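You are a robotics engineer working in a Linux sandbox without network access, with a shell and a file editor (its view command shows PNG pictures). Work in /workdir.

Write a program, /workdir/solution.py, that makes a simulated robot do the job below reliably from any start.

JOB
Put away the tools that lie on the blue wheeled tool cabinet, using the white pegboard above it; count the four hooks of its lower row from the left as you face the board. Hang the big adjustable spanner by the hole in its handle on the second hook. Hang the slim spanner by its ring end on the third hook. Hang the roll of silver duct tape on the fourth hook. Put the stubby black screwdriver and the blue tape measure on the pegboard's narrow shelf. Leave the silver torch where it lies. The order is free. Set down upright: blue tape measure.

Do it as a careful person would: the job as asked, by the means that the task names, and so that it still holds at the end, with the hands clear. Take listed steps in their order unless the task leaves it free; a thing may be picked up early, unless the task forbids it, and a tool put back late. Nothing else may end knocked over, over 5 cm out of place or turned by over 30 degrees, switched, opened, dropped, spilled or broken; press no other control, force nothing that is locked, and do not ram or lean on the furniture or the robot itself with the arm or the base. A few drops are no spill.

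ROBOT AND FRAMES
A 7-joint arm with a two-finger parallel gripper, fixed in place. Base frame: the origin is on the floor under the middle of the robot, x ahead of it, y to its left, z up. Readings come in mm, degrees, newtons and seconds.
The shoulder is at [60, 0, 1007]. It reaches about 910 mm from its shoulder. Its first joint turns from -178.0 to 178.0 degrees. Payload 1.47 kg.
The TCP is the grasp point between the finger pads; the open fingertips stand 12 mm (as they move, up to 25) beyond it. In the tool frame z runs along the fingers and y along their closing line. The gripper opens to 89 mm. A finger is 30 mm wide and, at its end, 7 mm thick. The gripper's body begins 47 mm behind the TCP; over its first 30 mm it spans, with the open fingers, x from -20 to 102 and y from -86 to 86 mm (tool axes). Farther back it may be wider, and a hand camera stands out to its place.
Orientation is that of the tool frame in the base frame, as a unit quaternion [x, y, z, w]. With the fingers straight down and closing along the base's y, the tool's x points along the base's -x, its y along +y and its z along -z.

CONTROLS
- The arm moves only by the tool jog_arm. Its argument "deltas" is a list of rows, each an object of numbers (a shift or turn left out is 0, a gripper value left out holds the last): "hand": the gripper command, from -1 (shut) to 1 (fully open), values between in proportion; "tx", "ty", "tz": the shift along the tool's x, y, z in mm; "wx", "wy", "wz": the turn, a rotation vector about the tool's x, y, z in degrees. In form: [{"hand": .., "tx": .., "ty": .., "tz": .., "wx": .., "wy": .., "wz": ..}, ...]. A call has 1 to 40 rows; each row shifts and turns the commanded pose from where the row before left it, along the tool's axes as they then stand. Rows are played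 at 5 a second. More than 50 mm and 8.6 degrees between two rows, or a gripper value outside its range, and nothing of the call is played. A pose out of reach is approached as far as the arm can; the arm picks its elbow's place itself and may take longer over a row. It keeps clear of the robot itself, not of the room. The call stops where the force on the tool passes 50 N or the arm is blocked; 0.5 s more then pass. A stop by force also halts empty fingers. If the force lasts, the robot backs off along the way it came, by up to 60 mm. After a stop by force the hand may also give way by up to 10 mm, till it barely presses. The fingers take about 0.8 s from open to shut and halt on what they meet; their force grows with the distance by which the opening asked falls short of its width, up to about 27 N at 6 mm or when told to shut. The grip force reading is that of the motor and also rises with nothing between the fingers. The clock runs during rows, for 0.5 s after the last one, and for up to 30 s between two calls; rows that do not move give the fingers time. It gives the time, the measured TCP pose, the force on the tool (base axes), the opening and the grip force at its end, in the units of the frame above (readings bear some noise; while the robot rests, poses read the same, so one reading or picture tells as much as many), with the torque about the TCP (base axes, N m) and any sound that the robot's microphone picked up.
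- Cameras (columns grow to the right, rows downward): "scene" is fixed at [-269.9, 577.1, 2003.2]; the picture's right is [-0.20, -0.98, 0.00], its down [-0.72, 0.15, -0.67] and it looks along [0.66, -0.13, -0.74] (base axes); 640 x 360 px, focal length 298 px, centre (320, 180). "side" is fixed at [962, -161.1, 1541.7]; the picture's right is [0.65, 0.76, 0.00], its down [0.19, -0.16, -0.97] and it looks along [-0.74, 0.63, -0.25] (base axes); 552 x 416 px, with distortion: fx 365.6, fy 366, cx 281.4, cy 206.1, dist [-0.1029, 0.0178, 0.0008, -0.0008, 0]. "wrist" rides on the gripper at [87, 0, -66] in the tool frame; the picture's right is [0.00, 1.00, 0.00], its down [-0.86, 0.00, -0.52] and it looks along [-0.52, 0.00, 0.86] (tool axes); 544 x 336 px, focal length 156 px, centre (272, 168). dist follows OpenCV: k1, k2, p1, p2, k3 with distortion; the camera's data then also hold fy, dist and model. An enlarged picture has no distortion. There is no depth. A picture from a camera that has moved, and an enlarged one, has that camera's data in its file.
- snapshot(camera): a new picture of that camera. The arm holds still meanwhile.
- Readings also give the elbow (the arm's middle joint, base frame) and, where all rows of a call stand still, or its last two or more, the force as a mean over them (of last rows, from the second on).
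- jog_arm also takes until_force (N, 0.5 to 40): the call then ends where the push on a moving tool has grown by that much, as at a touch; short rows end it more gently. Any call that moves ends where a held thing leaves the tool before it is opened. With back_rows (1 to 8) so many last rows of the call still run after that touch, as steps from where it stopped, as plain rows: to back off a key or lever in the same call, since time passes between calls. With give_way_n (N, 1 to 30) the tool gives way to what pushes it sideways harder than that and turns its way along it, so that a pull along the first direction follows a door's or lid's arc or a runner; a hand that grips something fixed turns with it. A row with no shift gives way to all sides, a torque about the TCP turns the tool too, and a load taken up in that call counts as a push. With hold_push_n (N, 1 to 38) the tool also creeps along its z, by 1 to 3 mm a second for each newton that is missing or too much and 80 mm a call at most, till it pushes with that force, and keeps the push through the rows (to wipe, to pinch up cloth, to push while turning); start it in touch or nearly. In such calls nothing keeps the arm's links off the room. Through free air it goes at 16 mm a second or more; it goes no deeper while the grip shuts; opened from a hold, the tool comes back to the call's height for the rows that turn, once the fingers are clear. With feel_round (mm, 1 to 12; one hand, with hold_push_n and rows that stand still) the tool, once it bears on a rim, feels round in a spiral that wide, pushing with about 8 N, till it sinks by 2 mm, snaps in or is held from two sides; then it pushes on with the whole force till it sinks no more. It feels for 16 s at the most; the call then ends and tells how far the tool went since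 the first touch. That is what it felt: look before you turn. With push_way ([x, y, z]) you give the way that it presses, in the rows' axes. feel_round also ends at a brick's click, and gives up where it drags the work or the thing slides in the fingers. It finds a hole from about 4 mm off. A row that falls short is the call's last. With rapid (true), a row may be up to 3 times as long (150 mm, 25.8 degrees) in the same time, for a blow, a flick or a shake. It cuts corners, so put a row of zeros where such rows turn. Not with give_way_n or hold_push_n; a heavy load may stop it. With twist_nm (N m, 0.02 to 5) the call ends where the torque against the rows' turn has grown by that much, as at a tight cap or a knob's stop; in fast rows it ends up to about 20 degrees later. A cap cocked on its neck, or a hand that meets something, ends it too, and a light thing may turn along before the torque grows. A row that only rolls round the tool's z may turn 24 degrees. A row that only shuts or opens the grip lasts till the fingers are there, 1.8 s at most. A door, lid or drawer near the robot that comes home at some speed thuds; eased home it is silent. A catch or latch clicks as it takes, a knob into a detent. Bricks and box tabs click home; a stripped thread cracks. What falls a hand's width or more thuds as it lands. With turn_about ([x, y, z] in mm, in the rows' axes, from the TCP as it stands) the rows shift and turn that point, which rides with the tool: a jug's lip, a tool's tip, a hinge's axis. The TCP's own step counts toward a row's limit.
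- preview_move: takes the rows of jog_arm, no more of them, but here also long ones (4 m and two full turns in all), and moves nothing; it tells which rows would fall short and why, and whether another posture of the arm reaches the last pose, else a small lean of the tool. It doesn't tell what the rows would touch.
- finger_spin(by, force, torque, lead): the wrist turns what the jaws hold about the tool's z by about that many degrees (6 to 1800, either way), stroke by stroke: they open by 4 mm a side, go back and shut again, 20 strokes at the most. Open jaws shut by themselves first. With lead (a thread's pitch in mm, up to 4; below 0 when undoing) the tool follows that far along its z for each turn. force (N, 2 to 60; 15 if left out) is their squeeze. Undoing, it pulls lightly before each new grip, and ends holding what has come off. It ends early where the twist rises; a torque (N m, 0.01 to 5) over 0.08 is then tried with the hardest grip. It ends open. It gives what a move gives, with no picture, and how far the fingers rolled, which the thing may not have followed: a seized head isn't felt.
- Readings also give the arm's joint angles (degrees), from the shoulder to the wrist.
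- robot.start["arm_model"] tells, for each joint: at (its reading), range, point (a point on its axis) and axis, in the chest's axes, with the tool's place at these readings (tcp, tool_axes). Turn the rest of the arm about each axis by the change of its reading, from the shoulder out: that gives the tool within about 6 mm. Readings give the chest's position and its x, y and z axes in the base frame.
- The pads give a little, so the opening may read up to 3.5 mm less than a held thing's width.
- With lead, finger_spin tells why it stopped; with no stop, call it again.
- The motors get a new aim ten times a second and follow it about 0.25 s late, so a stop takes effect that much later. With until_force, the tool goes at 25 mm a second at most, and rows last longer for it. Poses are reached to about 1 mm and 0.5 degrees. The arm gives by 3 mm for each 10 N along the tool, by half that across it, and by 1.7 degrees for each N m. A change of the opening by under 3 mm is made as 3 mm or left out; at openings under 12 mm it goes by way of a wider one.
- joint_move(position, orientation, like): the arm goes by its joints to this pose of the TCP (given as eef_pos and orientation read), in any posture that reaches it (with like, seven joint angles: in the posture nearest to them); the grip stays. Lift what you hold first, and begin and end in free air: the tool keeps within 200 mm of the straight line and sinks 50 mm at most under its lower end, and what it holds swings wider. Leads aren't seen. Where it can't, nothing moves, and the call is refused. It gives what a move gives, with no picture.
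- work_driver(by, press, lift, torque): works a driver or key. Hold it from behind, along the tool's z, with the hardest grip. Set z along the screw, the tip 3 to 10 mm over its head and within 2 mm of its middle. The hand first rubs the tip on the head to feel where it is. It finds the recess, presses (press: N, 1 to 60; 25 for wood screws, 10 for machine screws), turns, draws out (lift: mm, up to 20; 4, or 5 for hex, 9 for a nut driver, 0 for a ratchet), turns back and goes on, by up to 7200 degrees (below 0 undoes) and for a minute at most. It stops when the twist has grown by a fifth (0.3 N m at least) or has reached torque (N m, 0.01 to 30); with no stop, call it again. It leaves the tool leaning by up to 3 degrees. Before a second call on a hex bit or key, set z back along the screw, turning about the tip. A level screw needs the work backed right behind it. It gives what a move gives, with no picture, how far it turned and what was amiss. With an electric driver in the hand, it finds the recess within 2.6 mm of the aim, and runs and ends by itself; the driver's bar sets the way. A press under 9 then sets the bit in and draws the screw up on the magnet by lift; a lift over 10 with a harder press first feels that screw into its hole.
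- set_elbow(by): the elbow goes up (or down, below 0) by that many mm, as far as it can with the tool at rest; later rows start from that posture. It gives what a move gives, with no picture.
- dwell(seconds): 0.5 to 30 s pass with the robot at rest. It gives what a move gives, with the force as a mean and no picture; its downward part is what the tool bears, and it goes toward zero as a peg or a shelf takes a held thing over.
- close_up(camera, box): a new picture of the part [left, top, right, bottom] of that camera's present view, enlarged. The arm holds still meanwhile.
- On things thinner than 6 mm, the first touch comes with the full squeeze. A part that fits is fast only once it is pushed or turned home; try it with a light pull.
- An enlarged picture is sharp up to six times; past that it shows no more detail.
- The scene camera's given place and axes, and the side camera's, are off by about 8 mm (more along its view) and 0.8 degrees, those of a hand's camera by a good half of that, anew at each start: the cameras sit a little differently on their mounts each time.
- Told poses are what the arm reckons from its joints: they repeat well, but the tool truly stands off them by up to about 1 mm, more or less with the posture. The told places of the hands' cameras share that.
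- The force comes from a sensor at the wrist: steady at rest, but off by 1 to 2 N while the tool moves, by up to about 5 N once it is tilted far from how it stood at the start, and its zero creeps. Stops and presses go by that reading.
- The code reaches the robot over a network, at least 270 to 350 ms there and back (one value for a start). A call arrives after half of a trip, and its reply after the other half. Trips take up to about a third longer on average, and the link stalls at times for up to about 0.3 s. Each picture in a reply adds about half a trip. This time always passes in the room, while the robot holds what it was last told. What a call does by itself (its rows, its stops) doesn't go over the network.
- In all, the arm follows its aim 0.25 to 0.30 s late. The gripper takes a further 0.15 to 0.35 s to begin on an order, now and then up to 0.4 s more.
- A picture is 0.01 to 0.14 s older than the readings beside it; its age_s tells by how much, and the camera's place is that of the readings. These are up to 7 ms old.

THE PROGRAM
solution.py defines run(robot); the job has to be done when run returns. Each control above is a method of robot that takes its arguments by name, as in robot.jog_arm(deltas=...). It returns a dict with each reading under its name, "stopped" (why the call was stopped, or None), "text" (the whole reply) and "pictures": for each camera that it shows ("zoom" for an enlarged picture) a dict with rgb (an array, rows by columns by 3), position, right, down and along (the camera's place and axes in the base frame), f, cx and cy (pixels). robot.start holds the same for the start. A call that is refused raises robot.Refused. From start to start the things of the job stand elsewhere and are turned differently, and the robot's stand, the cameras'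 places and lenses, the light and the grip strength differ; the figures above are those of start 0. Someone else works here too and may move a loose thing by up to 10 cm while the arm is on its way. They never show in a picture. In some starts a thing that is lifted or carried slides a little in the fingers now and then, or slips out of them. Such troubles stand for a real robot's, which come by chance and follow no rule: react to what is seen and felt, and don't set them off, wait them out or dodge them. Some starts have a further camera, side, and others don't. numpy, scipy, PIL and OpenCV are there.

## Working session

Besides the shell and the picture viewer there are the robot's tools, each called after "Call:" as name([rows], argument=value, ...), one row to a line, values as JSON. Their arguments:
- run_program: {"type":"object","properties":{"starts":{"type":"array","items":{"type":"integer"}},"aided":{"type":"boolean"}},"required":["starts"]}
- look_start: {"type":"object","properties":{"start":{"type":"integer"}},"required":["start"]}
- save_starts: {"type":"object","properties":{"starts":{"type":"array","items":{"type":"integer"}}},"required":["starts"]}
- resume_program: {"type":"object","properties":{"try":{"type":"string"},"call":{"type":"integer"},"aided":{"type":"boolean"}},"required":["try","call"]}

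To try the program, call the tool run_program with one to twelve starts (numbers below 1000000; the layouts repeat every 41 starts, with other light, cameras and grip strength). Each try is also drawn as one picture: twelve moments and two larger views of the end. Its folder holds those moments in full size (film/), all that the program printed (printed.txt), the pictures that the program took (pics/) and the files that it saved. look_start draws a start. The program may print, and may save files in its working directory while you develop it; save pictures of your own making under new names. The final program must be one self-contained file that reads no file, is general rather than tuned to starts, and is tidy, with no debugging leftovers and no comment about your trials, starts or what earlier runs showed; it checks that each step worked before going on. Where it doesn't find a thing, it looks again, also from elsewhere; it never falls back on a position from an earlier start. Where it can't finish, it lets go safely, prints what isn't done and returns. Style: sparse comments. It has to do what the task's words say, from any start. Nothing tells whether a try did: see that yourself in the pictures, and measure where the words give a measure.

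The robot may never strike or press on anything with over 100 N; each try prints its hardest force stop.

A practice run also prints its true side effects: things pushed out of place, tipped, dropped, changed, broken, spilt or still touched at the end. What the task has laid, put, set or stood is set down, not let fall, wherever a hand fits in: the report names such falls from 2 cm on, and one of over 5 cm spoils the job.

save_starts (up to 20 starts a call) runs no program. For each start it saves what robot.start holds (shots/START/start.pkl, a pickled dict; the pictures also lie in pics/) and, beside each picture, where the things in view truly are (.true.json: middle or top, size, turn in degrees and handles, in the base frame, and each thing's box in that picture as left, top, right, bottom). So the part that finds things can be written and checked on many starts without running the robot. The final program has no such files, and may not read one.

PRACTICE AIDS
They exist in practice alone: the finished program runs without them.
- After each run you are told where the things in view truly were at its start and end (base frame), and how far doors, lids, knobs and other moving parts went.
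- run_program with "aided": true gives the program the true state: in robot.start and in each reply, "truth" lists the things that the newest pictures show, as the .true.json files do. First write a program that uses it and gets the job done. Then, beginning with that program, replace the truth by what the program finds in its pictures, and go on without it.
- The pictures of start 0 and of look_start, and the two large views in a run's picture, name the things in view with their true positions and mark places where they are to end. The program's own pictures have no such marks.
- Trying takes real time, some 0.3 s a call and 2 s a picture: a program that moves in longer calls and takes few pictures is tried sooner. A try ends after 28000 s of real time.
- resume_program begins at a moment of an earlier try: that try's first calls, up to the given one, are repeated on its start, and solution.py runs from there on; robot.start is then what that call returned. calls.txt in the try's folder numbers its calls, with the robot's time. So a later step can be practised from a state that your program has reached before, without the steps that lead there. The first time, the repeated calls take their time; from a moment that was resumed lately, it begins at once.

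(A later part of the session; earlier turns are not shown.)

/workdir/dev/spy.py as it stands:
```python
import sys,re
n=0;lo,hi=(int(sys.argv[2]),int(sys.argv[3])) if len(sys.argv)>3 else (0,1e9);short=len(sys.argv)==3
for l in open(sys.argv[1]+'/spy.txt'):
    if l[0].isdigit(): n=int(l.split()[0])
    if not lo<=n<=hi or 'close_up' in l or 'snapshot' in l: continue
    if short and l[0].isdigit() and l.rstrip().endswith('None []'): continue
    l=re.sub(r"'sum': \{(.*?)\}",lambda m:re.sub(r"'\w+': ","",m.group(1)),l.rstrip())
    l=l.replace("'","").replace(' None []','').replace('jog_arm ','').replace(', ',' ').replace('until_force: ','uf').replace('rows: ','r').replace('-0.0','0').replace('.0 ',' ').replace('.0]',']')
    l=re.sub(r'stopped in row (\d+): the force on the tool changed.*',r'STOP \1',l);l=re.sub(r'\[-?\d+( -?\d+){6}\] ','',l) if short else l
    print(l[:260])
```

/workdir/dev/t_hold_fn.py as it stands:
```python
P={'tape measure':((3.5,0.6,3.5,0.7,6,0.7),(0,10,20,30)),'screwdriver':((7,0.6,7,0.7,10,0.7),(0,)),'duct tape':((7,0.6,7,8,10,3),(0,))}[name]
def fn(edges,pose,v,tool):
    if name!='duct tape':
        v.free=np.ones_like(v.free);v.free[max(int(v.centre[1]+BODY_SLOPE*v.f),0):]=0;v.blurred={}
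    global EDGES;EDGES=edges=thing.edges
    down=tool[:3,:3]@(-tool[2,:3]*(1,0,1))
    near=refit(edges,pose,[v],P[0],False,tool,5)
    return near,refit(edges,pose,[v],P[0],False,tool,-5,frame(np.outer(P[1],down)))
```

View /workdir/view/m1.png

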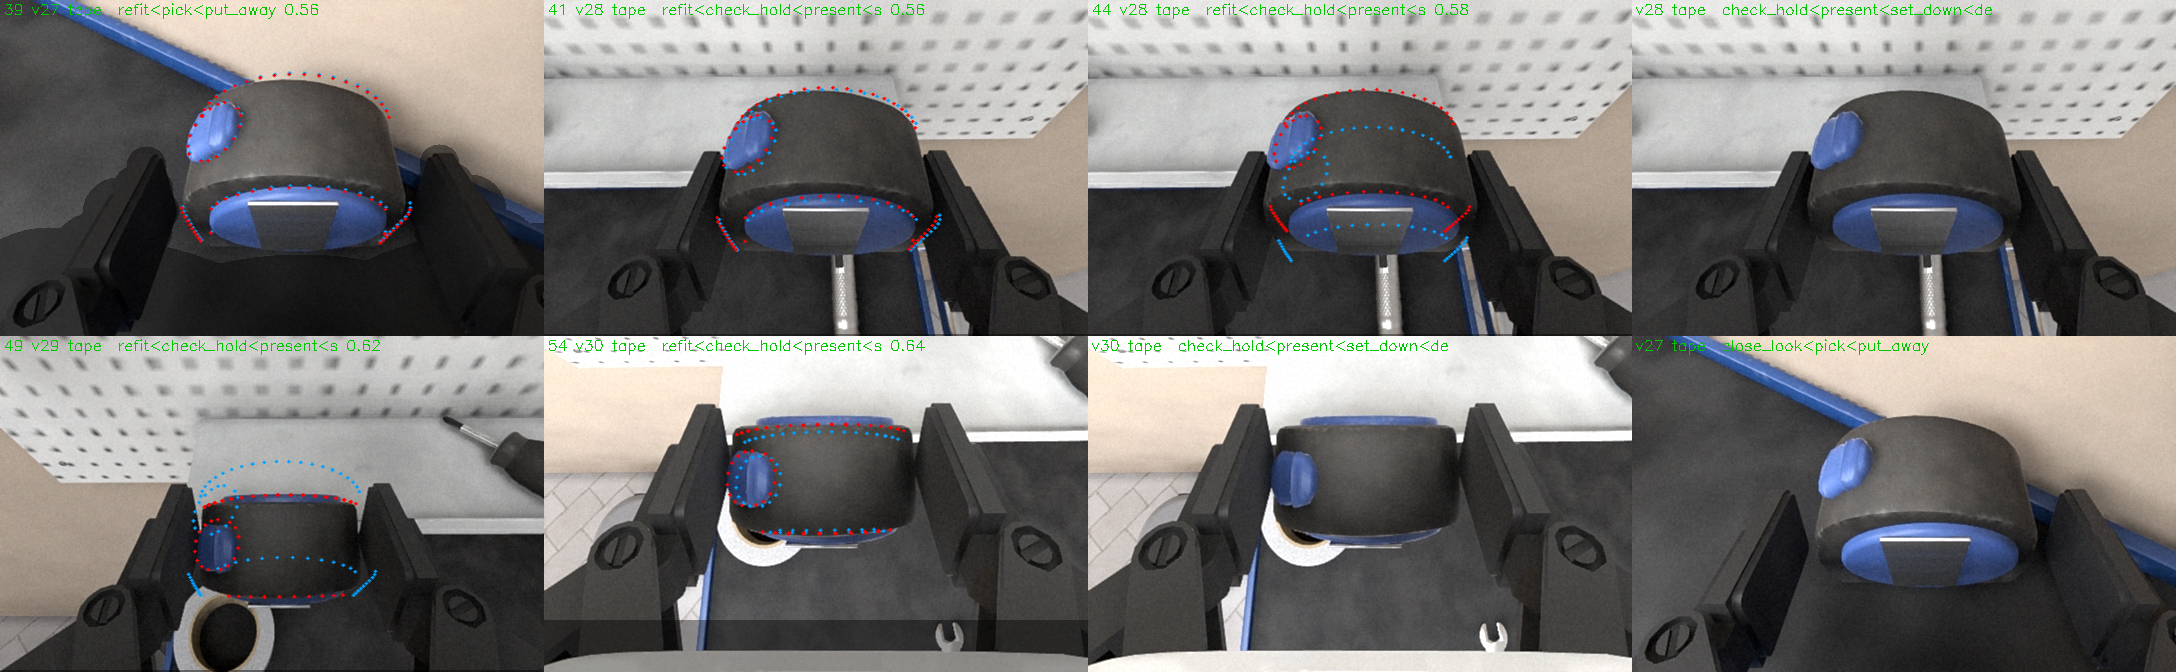

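View /workdir/view/m.png

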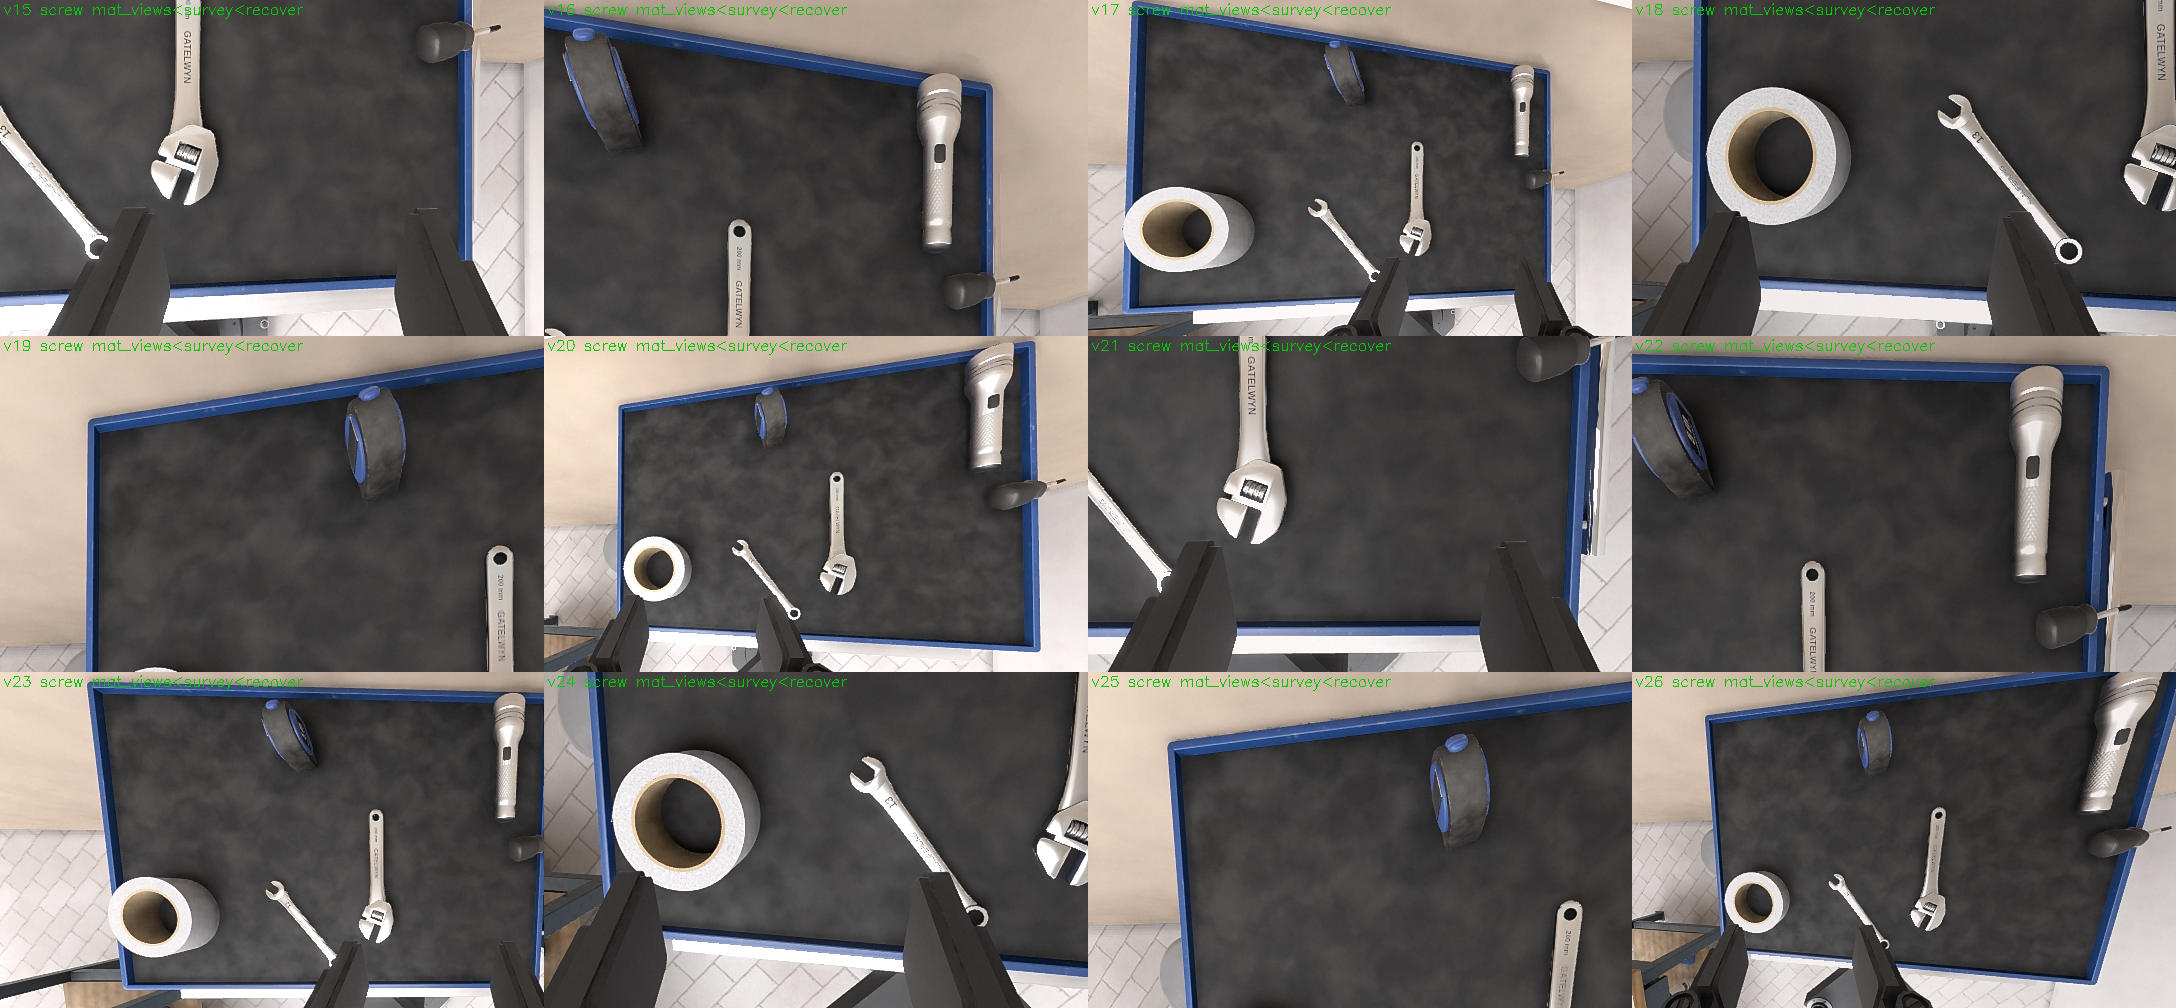

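```bash
cd /workdir/dev; for s in 24 29 34 21; do echo "== $s"; python3 spy.py ../runs/021_start$s 0 999 | grep -E "adjustable|thread|ease" | grep -vE "survey|neighbours" | cut -c1-170 | sed 's/\[-\?[0-9]*\( -\?[0-9]*\)\{6\}\] //' | head -34; done
```

```text
== 24
# search adjustable spanner 0.82 [47.2 -180.6 964.5] -89 [0 0 1]
# move adjustable spanner 158  grip z [-0.5 0 -0.87] w 22 44 goal [-114 -65 1422] 52s
# fit 63 adjustable spanner on_mat<sight<confirm view 37 score 0.81 sight 0.96 [-0.6 0.3 0 0 0 -0.1]
# fit 66 adjustable spanner refit<pick<put_away view 39 score 0.00 sight 0.72 [0 0 0 0 0 0]
# fit 67 adjustable spanner refit<pick<put_away view 39 score 0.02 sight 0.72 [-2.3 -7.2 0 0 0 1.2]
!! adjustable spanner: it is not between the fingers
# search adjustable spanner 0.82 [119.2 -221.3 964.5] -84 [0 0 1]
# move adjustable spanner 195  grip z [-0.5 0 -0.87] w 22 44 goal [-114 -65 1422] 20s
# fit 76 adjustable spanner on_mat<sight<confirm view 46 score 0.80 sight 0.99 [-0.2 -0.3 0 0 0 0]
# fit 77 adjustable spanner refit<pick<put_away view 47 score 0.85 sight 0.72 [0.2 0.2 0 0 0 -0.1]
# fit 78 adjustable spanner refit<pick<put_away view 47 score 0.86 sight 0.72 [0.4 0.3 0 0 0 -0.2]
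# fit 79 adjustable spanner on_mat<sight<pick view 48 score 0.83 sight 0.55 [-0.5 -0.8 0 0 0 0.1]
# fit 80 adjustable spanner refit<check_hold<present view 49 score 0.76 sight 0.55 [0.1 -0.4 0.8 0 0.3 0.1]
# fit 81 adjustable spanner refit<check_hold<present view 49 score 0.77 sight 0.53 [3.6 -0.8 6.4 0.1 1.1 0.3]
137 thread<hang {r10 159 0.3 25.2 0.1 36.2 0.3} -> 360.8 [-113.3 -218 1421.3] F [0.7 0.4 -3.1] w 20.9
138 feel<thread {uf4 r3 16.3 -0.4 19.3 0.2 0.3 -0.1} -> 362.7 [-113.4 -193.7 1426.5] F [1 0.3 -2.6] w 20.9
139 thread<hang {r1 0.2 -0.1 0.4 0.1 0 -0.2} -> 363.8 [-113.1 -192.9 1426] F [0.7 0.1 -3] w 20.9
140 feel<thread {uf3 r17 -19.9 -0.3 27.4 -0.3 0.1 0.1} -> 367.6 [-112.9 -181.8 1403.1] F [1 2.5 -2] w 20.9 STOP 15
!! adjustable spanner: the hooks tip missed the hole
# fit 82 adjustable spanner refit<check_hold<present view 50 score 0.76 sight 0.55 [0.2 0.7 0.5 0.2 0.2 -0.2]
# fit 83 adjustable spanner refit<check_hold<present view 50 score 0.78 sight 0.53 [3.6 0.4 6 0.3 1.9 -0.1]
144 thread<hang {r10 159.5 1.3 23 0.2 37 0.3} -> 380.4 [-112.4 -217.6 1420.9] F [0.6 0.4 -3.3] w 20.9
145 feel<thread {uf4 r3 16.7 -1.5 19.1 0.2 0 -0.3} -> 382.3 [-113.3 -192.6 1427.2] F [0.6 0.3 -2.7] w 20.9
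146 thread<hang {r1 -0.8 -0.5 0 0.2 0 -0.4} -> 383.4 [-114.2 -193.4 1426.2] F [0.1 0.5 -2.8] w 20.9
147 feel<thread {uf3 r18 -19.6 0.4 28.3 0 -0.1 0.3} -> 387.6 [-114.1 -180.1 1400.6] F [0.6 0.3 -3.1] w 20.9 STOP 16
!! adjustable spanner: the hooks tip missed the hole
# fit 84 adjustable spanner refit<check_hold<present view 51 score 0.75 sight 0.55 [0.3 -0.1 0.4 0 0.1 0.1]
# fit 85 adjustable spanner refit<check_hold<present view 51 score 0.77 sight 0.53 [4 -0.4 6.2 -0.2 2.1 0.2]
151 thread<hang {r10 159.5 1.4 22.2 0 37 0.2} -> 400.1 [-111.8 -218.7 1421.7] F [0.5 0.1 -3.3] w 20.9
152 feel<thread {uf4 r3 16.7 -2.3 20.7 0.2 0 -0.4} -> 402.1 [-114.3 -192.2 1426.4] F [0.4 0.3 -3.4] w 20.9
153 thread<hang {r1 0 0.4 -0.4 0.1 0 0.2} -> 403.2 [-114.1 -192.2 1427] F [0.8 0.7 -3] w 20.9
154 feel<thread {uf3 r18 -20.6 0.3 28 0.1 0 0.2} -> 408.5 [-114.1 -176.3 1395.8] F [0.8 0.3 -3.3] w 20.9
155 feel<thread {uf2.5 r8 -6.3 0 -3.6 0 0 0.0} -> 410.1 [-113.7 -177.4 1395.3] F [0.5 2.6 -2] w 20.9 STOP 4
156 thread<hang {r1 0.2 -0.2 -0.1 -0.3 -0.2 -0.3} -> 411.2 [-113.4 -177.9 1395.8] F [0.9 1.8 -2] w 20.9
== 29
# search adjustable spanner 0.85 [71.4 -155.6 964.5] -90 [0 0 1]
# move adjustable spanner 130  grip z [-0.64 0 -0.77] w 22 44 goal [-114 -65 1422] 3s
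# fit 53 adjustable spanner on_mat<sight<confirm view 29 score 0.80 sight 0.99 [0.1 0.3 0 0 0 0]
# fit 56 adjustable spanner refit<pick<put_away view 31 score 0.85 sight 0.72 [-0.2 0 0 0 0 -0.3]
# fit 57 adjustable spanner refit<pick<put_away view 31 score 0.85 sight 0.72 [-0.4 0.1 0 0 0 -0.5]
# fit 58 adjustable spanner on_mat<sight<pick view 32 score 0.83 sight 0.56 [-0.3 -0.6 0 0 0 -0.2]
# fit 59 adjustable spanner refit<check_hold<present view 33 score 0.78 sight 0.56 [0 0 0.6 0.1 0.2 0.1]
# fit 60 adjustable spanner refit<check_hold<present view 33 score 0.79 sight 0.54 [3.7 -0.1 5.8 0 1.6 0.1]
99 thread<hang {r10 151.1 -0.6 53.4 -0.2 36.5 0.0} -> 253 [-112.4 -221.3 1420.9] F [-0.3 0 0.4] w 0 stopped in row 10: the held thing left the tool;
!! adjustable spanner: it slipped out of the fingers
# search adjustable spanner 0.90 [-118.7 -8.4 964.5] -91 [0 0 1]
# move adjustable spanner 146  grip z [-0.64 0 -0.77] w 22 44 goal [-114 -65 1422] 4s
# fit 67 adjustable spanner on_mat<sight<confirm view 40 score 0.80 sight 0.99 [-1 -0.5 0 0 0 0.3]
# fit 68 adjustable spanner refit<pick<put_away view 41 score 0.84 sight 0.72 [0 0 0 0 0 0.1]
# fit 69 adjustable spanner refit<pick<put_away view 41 score 0.84 sight 0.72 [0 -0.2 0 0 0 0.2]
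# fit 70 adjustable spanner on_mat<sight<pick view 42 score 0.84 sight 0.55 [0.1 -0.2 0 0 0 -0.4]
# fit 71 adjustable spanner refit<check_hold<present view 43 score 0.77 sight 0.55 [-0.2 0 1.1 0.1 0.4 0.1]
# fit 72 adjustable spanner refit<check_hold<present view 43 score 0.78 sight 0.54 [2 -0.2 4.3 -0.2 1.3 0.1]
121 thread<hang {r10 150.9 0.2 52.7 0 36.6 0.1} -> 298.1 [-114 -219.9 1419.7] F [-0.8 0.1 -2.1] w 20.8
122 feel<thread {uf4 r3 13 0.7 21.6 0.1 0 -0.1} -> 300 [-112.8 -195.9 1426.2] F [-0.5 0.2 -2.6] w 20.8
123 thread<hang {r1 -0.6 -0.6 0.8 0 0 -0.2} -> 301 [-114 -195.6 1425.3] F [-0.6 -0.1 -2.7] w 20.8
124 feel<thread {uf3 r18 -24.7 0.6 24.2 -0.1 0 -0.1} -> 305 [-113.7 -183.1 1400.5] F [-0.6 0.1 -2.3] w 20.8 STOP 16
!! adjustable spanner: the hooks tip missed the hole
# fit 73 adjustable spanner refit<check_hold<present view 44 score 0.77 sight 0.55 [0.5 -0.1 0 0 0 0]
# fit 74 adjustable spanner refit<check_hold<present view 44 score 0.78 sight 0.53 [4.4 -0.3 5.5 -0.1 2.1 0.1]
128 thread<hang {r10 152.2 0.8 52.4 0.1 37 -0.2} -> 316.3 [-113.3 -219.7 1420.4] F [-0.2 -0.1 -2.9] w 20.8
129 feel<thread {uf4 r3 12.5 0.2 22 -0.3 -0.1 0.1} -> 318.2 [-112.9 -195 1425] F [-0.6 0.3 -2] w 20.8
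130 thread<hang {r1 0.5 -0.5 -0.1 0.2 0.2 -0.2} -> 319.4 [-112.7 -194.9 1426.3] F [-0.6 0.3 -1.8] w 20.8
131 feel<thread {uf3 r18 -25.6 -0.7 24.2 -0.1 -0.1 0.1} -> 323.5 [-113.6 -182.4 1400.7] F [-0.7 2.7 -1.4] w 20.8 STOP 16
!! adjustable spanner: the hooks tip missed the hole
# fit 75 adjustable spanner refit<check_hold<present view 45 score 0.76 sight 0.54 [0.2 0 0.3 0 0.1 0]
# fit 76 adjustable spanner refit<check_hold<present view 45 score 0.78 sight 0.53 [5.1 -0.2 7.2 0 3.8 0.1]
135 thread<hang {r10 151.3 1.2 51.9 -0.3 36.8 0.3} -> 334.9 [-112.4 -219 1419.8] F [-0.1 0.3 -2.5] w 20.8
136 feel<thread {uf4 r3 13.1 -1 21.3 0.4 0.4 -0.1} -> 336.7 [-113.5 -195 1426.1] F [0 0 -2.2] w 20.8
== 34
# search adjustable spanner 0.89 [35.6 -183.6 964.5] -90 [0 0 1]
# move adjustable spanner 102  grip z [-0.34 0 -0.94] w 22 44 goal [-114 -65 1421] 2s
# fit 85 adjustable spanner on_mat<sight<confirm view 51 score 0.80 sight 0.99 [-0.8 -0.4 0 0 0 0]
# fit 88 adjustable spanner refit<pick<put_away view 53 score 0.85 sight 0.73 [0 -0.2 0 0 0 0]
# fit 89 adjustable spanner refit<pick<put_away view 53 score 0.85 sight 0.73 [0 -0.2 0 0 0 -0.2]
# fit 90 adjustable spanner on_mat<sight<pick view 54 score 0.84 sight 0.56 [0.5 0.5 0 0 0 -0.1]
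# fit 91 adjustable spanner refit<check_hold<present view 55 score 0.58 sight 0.55 [1.2 0 -2.1 -0.1 -1.1 0.1]
# fit 92 adjustable spanner refit<check_hold<present view 55 score 0.72 sight 0.51 [6.5 -0.1 6.8 0 0.1 0]
# fit 93 adjustable spanner refit<check_hold<present view 56 score 0.71 sight 0.51 [0.1 -0.5 -0.1 -0.1 0 0.2]
# fit 94 adjustable spanner refit<check_hold<present view 56 score 0.71 sight 0.51 [0.5 -0.5 0.6 0 0.6 0.3]
144 thread<hang {r10 167.4 -0.1 -9.3 -0.1 37.2 0.3} -> 354.2 [-114.5 -206.4 1419.9] F [0.1 -1 -1.9] w 21.3
145 feel<thread {uf4 r3 18.9 0 16.7 -0.1 0 0.1} -> 356 [-114.4 -181.5 1424.1] F [0.1 -0.7 -1.6] w 21.3
146 thread<hang {r1 0.1 -0.1 -0.2 0.2 -0.3 -0.4} -> 357.1 [-115.5 -181.5 1423.9] F [0.1 -0.8 -2.2] w 21.3
147 feel<thread {uf3 r18 -14.6 1 30.8 -0.3 0.2 0.2} -> 359.6 [-113.9 -175.8 1412.2] F [0.9 -1.6 -2.8] w 21.3 STOP 9
!! adjustable spanner: the hooks tip missed the hole
# fit 95 adjustable spanner refit<check_hold<present view 57 score 0.71 sight 0.51 [0.3 0.8 -0.7 0.1 -0.3 -0.2]
# fit 96 adjustable spanner refit<check_hold<present view 57 score 0.71 sight 0.52 [-0.7 0.9 -3.1 0.2 -2.2 -0.2]
151 thread<hang {r10 166.6 0.1 -9.1 0.5 37.2 -0.5} -> 370.3 [-114.8 -207.6 1419.5] F [0.1 -0.8 -1.7] w 21.3
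152 feel<thread {uf4 r3 20.1 0.1 17.3 -0.2 0.1 0} -> 372.2 [-115.4 -181.4 1425.3] F [0.4 -0.8 -1.7] w 21.3
153 thread<hang {r1 -0.7 0.5 0.3 -0.2 0 0} -> 373.2 [-113.8 -181.4 1423] F [0.5 -0.6 -1.9] w 21.3
154 feel<thread {uf3 r17 -14 -1.1 29.9 0.2 0.1 0.3} -> 375.3 [-114.5 -177.7 1415.7] F [0.6 -2.7 -3.6] w 21.3 STOP 6
!! adjustable spanner: the hooks tip missed the hole
# fit 97 adjustable spanner refit<check_hold<present view 58 score 0.71 sight 0.51 [-0.1 -0.7 0.3 0 0.2 0.2]
# fit 98 adjustable spanner refit<check_hold<present view 58 score 0.72 sight 0.51 [-0.6 -0.6 -0.5 -0.2 -1.6 0.2]
158 thread<hang {r10 166.3 0.6 -8.6 0.1 36.9 -0.3} -> 385.7 [-114.5 -207.2 1419.6] F [0.8 -0.9 -1.8] w 20.8
159 feel<thread {uf4 r3 19.7 0 17 -0.1 -0.1 0.0} -> 387.6 [-114.5 -181.9 1425.4] F [0.4 -0.8 -1.5] w 20.8
160 thread<hang {r1 -0.5 0 0.8 -0.1 -0.1 0.1} -> 388.6 [-115.4 -181 1423.2] F [0.4 -0.8 -1.9] w 20.8
161 feel<thread {uf3 r17 -14.3 1 29.8 -0.2 0.1 0.1} -> 392.8 [-113.5 -165.3 1394.5] F [-0.6 -1.8 -2.2] w 20.8
162 feel<thread {uf2.5 r8 -6.8 0 -2.4 0 0 0.0} -> 395.3 [-113.7 -169.4 1391.5] F [0.2 -0.6 -1.7] w 20.8 STOP 8
163 thread<hang {r1 3.3 -0.8 0.9 0.3 0.2 -0.2} -> 396.4 [-114.8 -167.1 1394.2] F [0.4 -0.6 -1.9] w 20.8
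164 rest<ease_along dwell {seconds: 0.5} -> 397.7 [-114.6 -167 1393.9] F [0.4 -0.8 -2] w 20.8
165 ease_along<hang {uf6 r8 -7.5 0.1 14.1 0.3 8.2 -0.2} -> 400.1 [-113.8 -159.6 1379.4] F [0.3 -0.7 -1.7] w 20.8
166 ease_along<hang {uf6 r8 -7.6 -0.7 13.1 -0.1 8 0} -> 402.7 [-114.7 -151.7 1366.4] F [0.5 -0.9 -1.4] w 20.8
167 ease_along<hang {uf6 r8 -7.7 0.2 13.3 -0.1 7.7 -0.1} -> 405.3 [-115 -141.5 1354.4] F [0.8 -1.1 -0.9] w 20.8
== 21
# search adjustable spanner 0.85 [-3.3 -359.1 964.5] 54 [0 0 1]
# move adjustable spanner 213  grip z [-0.5 0 -0.87] w 22 44 goal [-114 -65 1420] 2s
# fit 72 adjustable spanner on_mat<sight<confirm view 36 score 0.77 sight 0.99 [-0.7 0.6 0 0 0 0.1]
# fit 74 adjustable spanner refit<pick<put_away view 38 score 0.01 sight 0.72 [0.1 -0.1 0 0 0 0]
# fit 75 adjustable spanner refit<pick<put_away view 38 score 0.03 sight 0.71 [5.8 -3.9 0 0 0 -2.2]
!! adjustable spanner: it is not between the fingers
# search adjustable spanner 0.84 [66.3 -396.9 964.5] 51 [0 0 1]
# move adjustable spanner 119  grip z [-0.5 0 -0.87] w 22 44 goal [-114 -65 1420] 2s
# fit 89 adjustable spanner on_mat<sight<confirm view 45 score 0.81 sight 0.99 [0.2 0.8 0 0 0 -0.1]
# fit 90 adjustable spanner refit<pick<put_away view 46 score 0.79 sight 0.72 [-0.1 -0.2 0 0 0 0.1]
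# fit 91 adjustable spanner refit<pick<put_away view 46 score 0.79 sight 0.72 [-0.2 -0.2 0 0 0 0.1]
# fit 92 adjustable spanner on_mat<sight<pick view 47 score 0.82 sight 0.56 [0.1 -0.6 0 0 0 -0.1]
# fit 93 adjustable spanner refit<check_hold<present view 48 score 0.79 sight 0.56 [-0.8 0.5 1.7 0.1 0.8 0]
# fit 94 adjustable spanner refit<check_hold<present view 48 score 0.79 sight 0.55 [1 0.5 5.2 0.3 1.5 0]
233 thread<hang {r10 158.5 -1.1 22.7 0.1 36.2 0.2} -> 642.3 [-113.1 -219.6 1420] F [-1.6 0.3 -2.2] w 20.8 None [stops so far: 2]
234 feel<thread {uf4 r3 16 -0.8 20.6 -0.3 -0.2 -0.1} -> 644.2 [-114.6 -193.5 1422.9] F [-1.3 0.2 -3] w 20.8 None [stops so far: 2]
235 thread<hang {r1 0.8 0.6 -0.9 0.6 0.1 0.0} -> 645.4 [-114.6 -194.3 1424.2] F [-1.6 0.1 -3] w 20.8 None [stops so far: 2]
236 feel<thread {uf3 r18 -19.7 0.8 28.7 -0.3 0.2 -0.2} -> 650.2 [-114.6 -177.9 1394.1] F [-1.4 2.2 -2.1] w 20.8 STOP 18
!! adjustable spanner: the hooks tip missed the hole
!! adjustable spanner: it slipped out of the fingers
# fit 106 adjustable spanner is_in_place<inspect<recover view 61 score 0.56 sight 0.99 [-1.6 -0.8 2.3 0.6 0.6 1.1]
269 thread<hang {r10 164.5 0.6 -16.4 -0.4 36.8 -0.1} -> 711.9 [114.6 -199.2 1430.4] F [-0.9 0.1 -1] w 13.6 None [stops so far: 2]
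270 feel<thread {uf4 r3 19.5 -0.9 16 0.1 0.2 -0.2} -> 713.9 [113.1 -174.8 1436] F [-1.3 -0.2 -0.5] w 13.6 None [stops so far: 2]
271 thread<hang {r1 0 0.4 0.3 0 -0.3 0.3} -> 715 [113.5 -174.2 1435.6] F [-1.5 0.3 -1.3] w 13.6 None [stops so far: 2]
272 feel<thread {uf3 r18 -15 0.1 30.7 0.1 0.3 -0.3} -> 719.6 [113.6 -159.5 1405.6] F [-1.1 0.3 -1.1] w 13.6 None [stops so far: 2]
273 feel<thread {uf2.5 r9 -8.2 -0.1 -3 0 0 0.0} -> 722.1 [113.5 -163.7 1403.2] F [-1.1 1.1 -0.5] w 13.6 STOP 8
274 thread<hang {r1 3.8 0.1 2.3 -0.2 0 -0.1} -> 723.4 [113.3 -159.4 1404.3] F [-1 0.1 -0.9] w 13.6 None [stops so far: 2]
275 rest<ease_along dwell {seconds: 0.5} -> 724.9 [113.8 -159.5 1404.7] F [-1 0.1 -1] w 13.6 None [stops so far: 2]
276 ease_along<hang {uf6 r7 -7.8 -0.3 11.4 0 7.8 0.2} -> 727.2 [113.4 -154 1391.1] F [-1.4 0 -0.9] w 13.6 None [stops so far: 2]
277 ease_along<hang {uf6 r7 -7.8 0.1 10.5 -0.2 7.9 0.0} -> 729.5 [113 -149.1 1379.2] F [-1.6 -0.1 -1.4] w 13.6 None [stops so far: 2]
278 ease_along<hang {uf6 r8 -7.8 0.5 12.1 -0.1 8.3 -0.2} -> 732.2 [114.3 -139.7 1368] F [-1.6 -0.1 -1.5] w 13.6 None [stops so far: 2]
279 ease_along<hang {uf6 r6 -6.2 -0.8 9.9 0 6.7 -0.1} -> 734.4 [113.5 -130.7 1359.5] F [-2.1 0.3 -1.4] w 13.6 None [stops so far: 2]
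280 ease_along<hang {uf6 r6 -5.7 0 10 -0.2 7.4 0.1} -> 736.6 [113.7 -121.4 1353.5] F [-1.8 0.2 -1.1] w 13.6 None [stops so far: 2]
281 ease_along<hang {uf6 r7 -7 -0.2 10.6 -0.2 6.9 -0.1} -> 738.9 [112.9 -110.9 1347.4] F [-2.3 0.2 -1.7] w 13.6 None [stops so far: 2]
```

```bash
cd /workdir/dev; cat slides.py; cat t_hold.py; for r in 015 016 017 019 020 021; do python3 slides.py $r; done 2>&1 | grep -E "adju|slim" | head -40
```

```text
exec(open('/workdir/dev/lib.py').read())
# true moves on the mat, and true places in the hand, from aided runs
for run in sorted(sum([glob.glob(f'/workdir/runs/{r}*') for r in sys.argv[1].split(',')],[])):
  if not os.path.exists(run+'/log.pkl'): continue
  L=load_log(os.path.basename(run));last={};held={}
  for v in L['V']:
    for name,(nm,off) in TRUE.items():
        t=v.th.get(nm)
        if not t: continue
        c=at(inv(v.room),t['centre'])
        mine=v.where[0]==name
        if mine and v.where[1].startswith('check_hold') and name in held:
            d=at(inv(v.tool),c)-held[name]
            if np.linalg.norm(d)>3: print(os.path.basename(run),v.id,name,'SLID in tool axes',d.round(1),'tilt',t['tilt'],'w',v.width)
            last.pop(name,None)
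        elif c[2]<1005:
            if mine and 'pick' in v.where[1] and 'confirm' not in v.where[1]: held[name]=at(inv(v.tool),c)*(1,name=="duct tape",1)
            if name in last and np.linalg.norm(np.subtract(t['centre'],last[name][0]))>8:
                print(os.path.basename(run),v.id,name,'MOVED',(v.room[:3,:3].T@np.subtract(t['centre'],last[name][0])).round(),'turn',t['yaw']-last[name][1],'tilt',t['tilt'],'to',c.round(),v.where[0][:5],v.where[1][:40])
            last[name]=(t['centre'],t['yaw'])
exec(open('/workdir/dev/lib.py').read())
name=sys.argv[1];thing=[k() for k in (BigSpanner,SlimSpanner,DuctTape,TapeMeasure,Screwdriver) if k.name==name][0]
cache=f'/tmp/hold_{name[:4]}.pkl'
if not os.path.exists(cache):
  D=[]
  for run in sorted(sum([glob.glob(f'/workdir/runs/{r}*') for r in '015,016,017,019,020'.split(',')],[])):
    if not os.path.exists(run+'/log.pkl'): continue
    L=load_log(os.path.basename(run));done=set()
    for f in L['fits']:
        if f['where'][0]==name and 'check_hold' in f['where'][1] and f['views'][0] not in done:
            v=L['V'][f['views'][0]];done.add(v.id);c=true_centre(v,name)
            if c is None: continue
            D.append((os.path.basename(run),v.id,{k:x for k,x in v.__dict__.items() if k not in('v',)},f['start'],f['edges'],c,v.th[TRUE[name][0]]['tilt']))
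  pickle.dump(D,open(cache,'wb'))
D=pickle.load(open(cache,'rb'));off=np.r_[-np.array(TRUE[name][1]),0]
exec(open('/workdir/dev/t_hold_fn.py').read())
ims=[]
for run,i,d,pose,edges,c,tilt in D:
    v=View.__new__(View);v.__dict__.update(d);t0=time.time()
    near,far=fn(edges,pose,v,v.tool)
    e0=c-at(pose,off);e=c-at(far.pose,off)
    print(f'{run:12s}{i:3d} w{v.width:5.1f} true slide',e0.round(),'tilt',tilt,f'| near {near.score:.2f} far {far.score:.2f} sight {far.sight:.2f} err',e.round(),'ang',round(apart(pose,far.pose)[1]),'BIG' if np.linalg.norm(e0)>8 else '','WRONG' if np.linalg.norm(e)>7 else '',f'{time.time()-t0:.1f}')
    if np.linalg.norm(e0)>8 or np.linalg.norm(e)>7:
        im=overlay(v,EDGES,pose,1,False,color=(0,160,255));im=overlay(v,EDGES,far.pose,1,False,im=im);cv2.putText(im,f'{run} {i}',(3,14),0,0.5,(0,200,0),1);ims.append(im[:,110:-110])
if ims: montage(ims[:20],5)
016_start1 41 adjustable spanner MOVED [-119.  -19.    0.] turn 10.0 tilt 0 to [ -68. -296.  968.] adjus close_look<confirm<pick<put_away
016_start1 41 slim spanner MOVED [-28. -14.   0.] turn -18.0 tilt 1 to [-106. -333.  964.] adjus close_look<confirm<pick<put_away
016_start4 39 adjustable spanner SLID in tool axes [-4.2 -2.1  1.4] tilt 16 w 20.7
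016_start4 43 slim spanner MOVED [ 46. -22.   0.] turn 2.0 tilt 1 to [ -29. -282.  964.] slim  close_look<pick<put_away
017_start11 33 adjustable spanner MOVED [51. 55.  0.] turn -2.0 tilt 0 to [ 129. -246.  968.] adjus mat_views<survey<recover
017_start11 58 slim spanner MOVED [  1. -18.   0.] turn 0.0 tilt 1 to [ 115. -190.  964.] slim  mat_views<survey<recover
017_start11 68 slim spanner MOVED [-11. -28.   0.] turn -1.0 tilt 1 to [ 105. -218.  964.] slim  mat_views<survey<recover
017_start13 54 slim spanner MOVED [ 76. -14.   0.] turn 15.0 tilt 1 to [ -10. -277.  964.] slim  mat_views<survey<recover
017_start23 46 adjustable spanner MOVED [-66.   8.   0.] turn -2.0 tilt 0 to [   5. -240.  968.] adjus close_look<pick<put_away
017_start6 47 slim spanner SLID in tool axes [-2.6  0.6 -1.5] tilt 3 w 13.6
017_start6 48 slim spanner SLID in tool axes [-2.8  1.2 -1.2] tilt 5 w 13.6
017_start8 31 adjustable spanner MOVED [40. 28.  0.] turn -209.0 tilt 0 to [  95. -248.  968.] adjus mat_views<survey<recover
019_start15 29 adjustable spanner MOVED [88. 20.  0.] turn -355.0 tilt 0 to [ 124. -257.  968.] adjus close_look<pick<put_away
019_start9 37 adjustable spanner SLID in tool axes [-4.8 -0.6 -2. ] tilt 4 w 20.9
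019_start9 38 adjustable spanner SLID in tool axes [-4.6 -1.  -1.8] tilt 6 w 20.9
019_start9 39 slim spanner MOVED [30. -4.  0.] turn -352.0 tilt 1 to [ -52. -301.  964.] adjus mat_views<survey<recover
020_start0 67 adjustable spanner SLID in tool axes [-10.8  -0.8  -1.1] tilt 8 w 22.0
020_start0 68 adjustable spanner SLID in tool axes [-10.   -1.    0.1] tilt 5 w 22.0
020_start0 86 slim spanner MOVED [36. 23.  0.] turn -265.0 tilt 1 to [ -48. -248.  964.] slim  mat_views<survey<recover
020_start16 37 slim spanner MOVED [  1. -10.   0.] turn 0.0 tilt 1 to [ -97. -306.  964.] slim  mat_views<survey<recover
020_start17 50 adjustable spanner SLID in tool axes [-4.6 -0.8  3.5] tilt 3 w 20.7
020_start17 51 adjustable spanner SLID in tool axes [-4.2 -0.1  2.9] tilt 5 w 20.7
020_start17 69 slim spanner MOVED [59.  6.  0.] turn 4.0 tilt 1 to [ -28. -291.  964.] slim  mat_views<survey<recover
020_start20 37 adjustable spanner MOVED [71. 59.  0.] turn -2.0 tilt 0 to [  95. -256.  968.] adjus close_look<pick<put_away
020_start20 58 slim spanner MOVED [116.  17.   0.] turn -4.0 tilt 1 to [  20. -278.  964.] slim  mat_views<survey<recover
020_start21 44 adjustable spanner MOVED [77. -7.  0.] turn -6.0 tilt 0 to [ 126. -293.  968.] adjus close_look<pick<put_away
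020_start21 54 adjustable spanner SLID in tool axes [-3.8 -1.4 -0.8] tilt 5 w 21.1
020_start21 70 slim spanner MOVED [ -1. -21.   0.] turn 0.0 tilt 1 to [ 116. -238.  964.] slim  mat_views<survey<recover
020_start22 40 adjustable spanner SLID in tool axes [-6.1 -2.3  2. ] tilt 6 w 20.8
020_start22 41 adjustable spanner SLID in tool axes [-5.7 -0.9  1.3] tilt 5 w 20.8
020_start24 32 adjustable spanner SLID in tool axes [-7.6 -1.7 -1.1] tilt 4 w 20.9
020_start24 33 adjustable spanner SLID in tool axes [-7.9 -1.6 -0.5] tilt 5 w 20.9
020_start26 43 adjustable spanner SLID in tool axes [-5.4 -1.5  1. ] tilt 2 w 20.8
020_start26 44 adjustable spanner SLID in tool axes [-4.9  0.1  2.8] tilt 4 w 20.8
020_start26 78 slim spanner MOVED [  5. -24.   0.] turn 0.0 tilt 1 to [  33. -264.  964.] slim  mat_views<survey<recover
021_start18 24 adjustable spanner MOVED [ 40. -36.   0.] turn 1.0 tilt 0 to [ 111. -287.  968.] adjus close_look<pick<put_away
021_start21 38 adjustable spanner MOVED [ 75. -41.   0.] turn -3.0 tilt 0 to [ 124. -326.  968.] adjus close_look<pick<put_away
021_start24 39 adjustable spanner MOVED [ 80. -42.   0.] turn 5.0 tilt 0 to [ 126. -316.  968.] adjus close_look<pick<put_away
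021_start24 49 adjustable spanner SLID in tool axes [-3.6 -1.1  1. ] tilt 2 w 20.9
021_start24 50 adjustable spanner SLID in tool axes [-3.  -0.9  1.7] tilt 3 w 20.9
```

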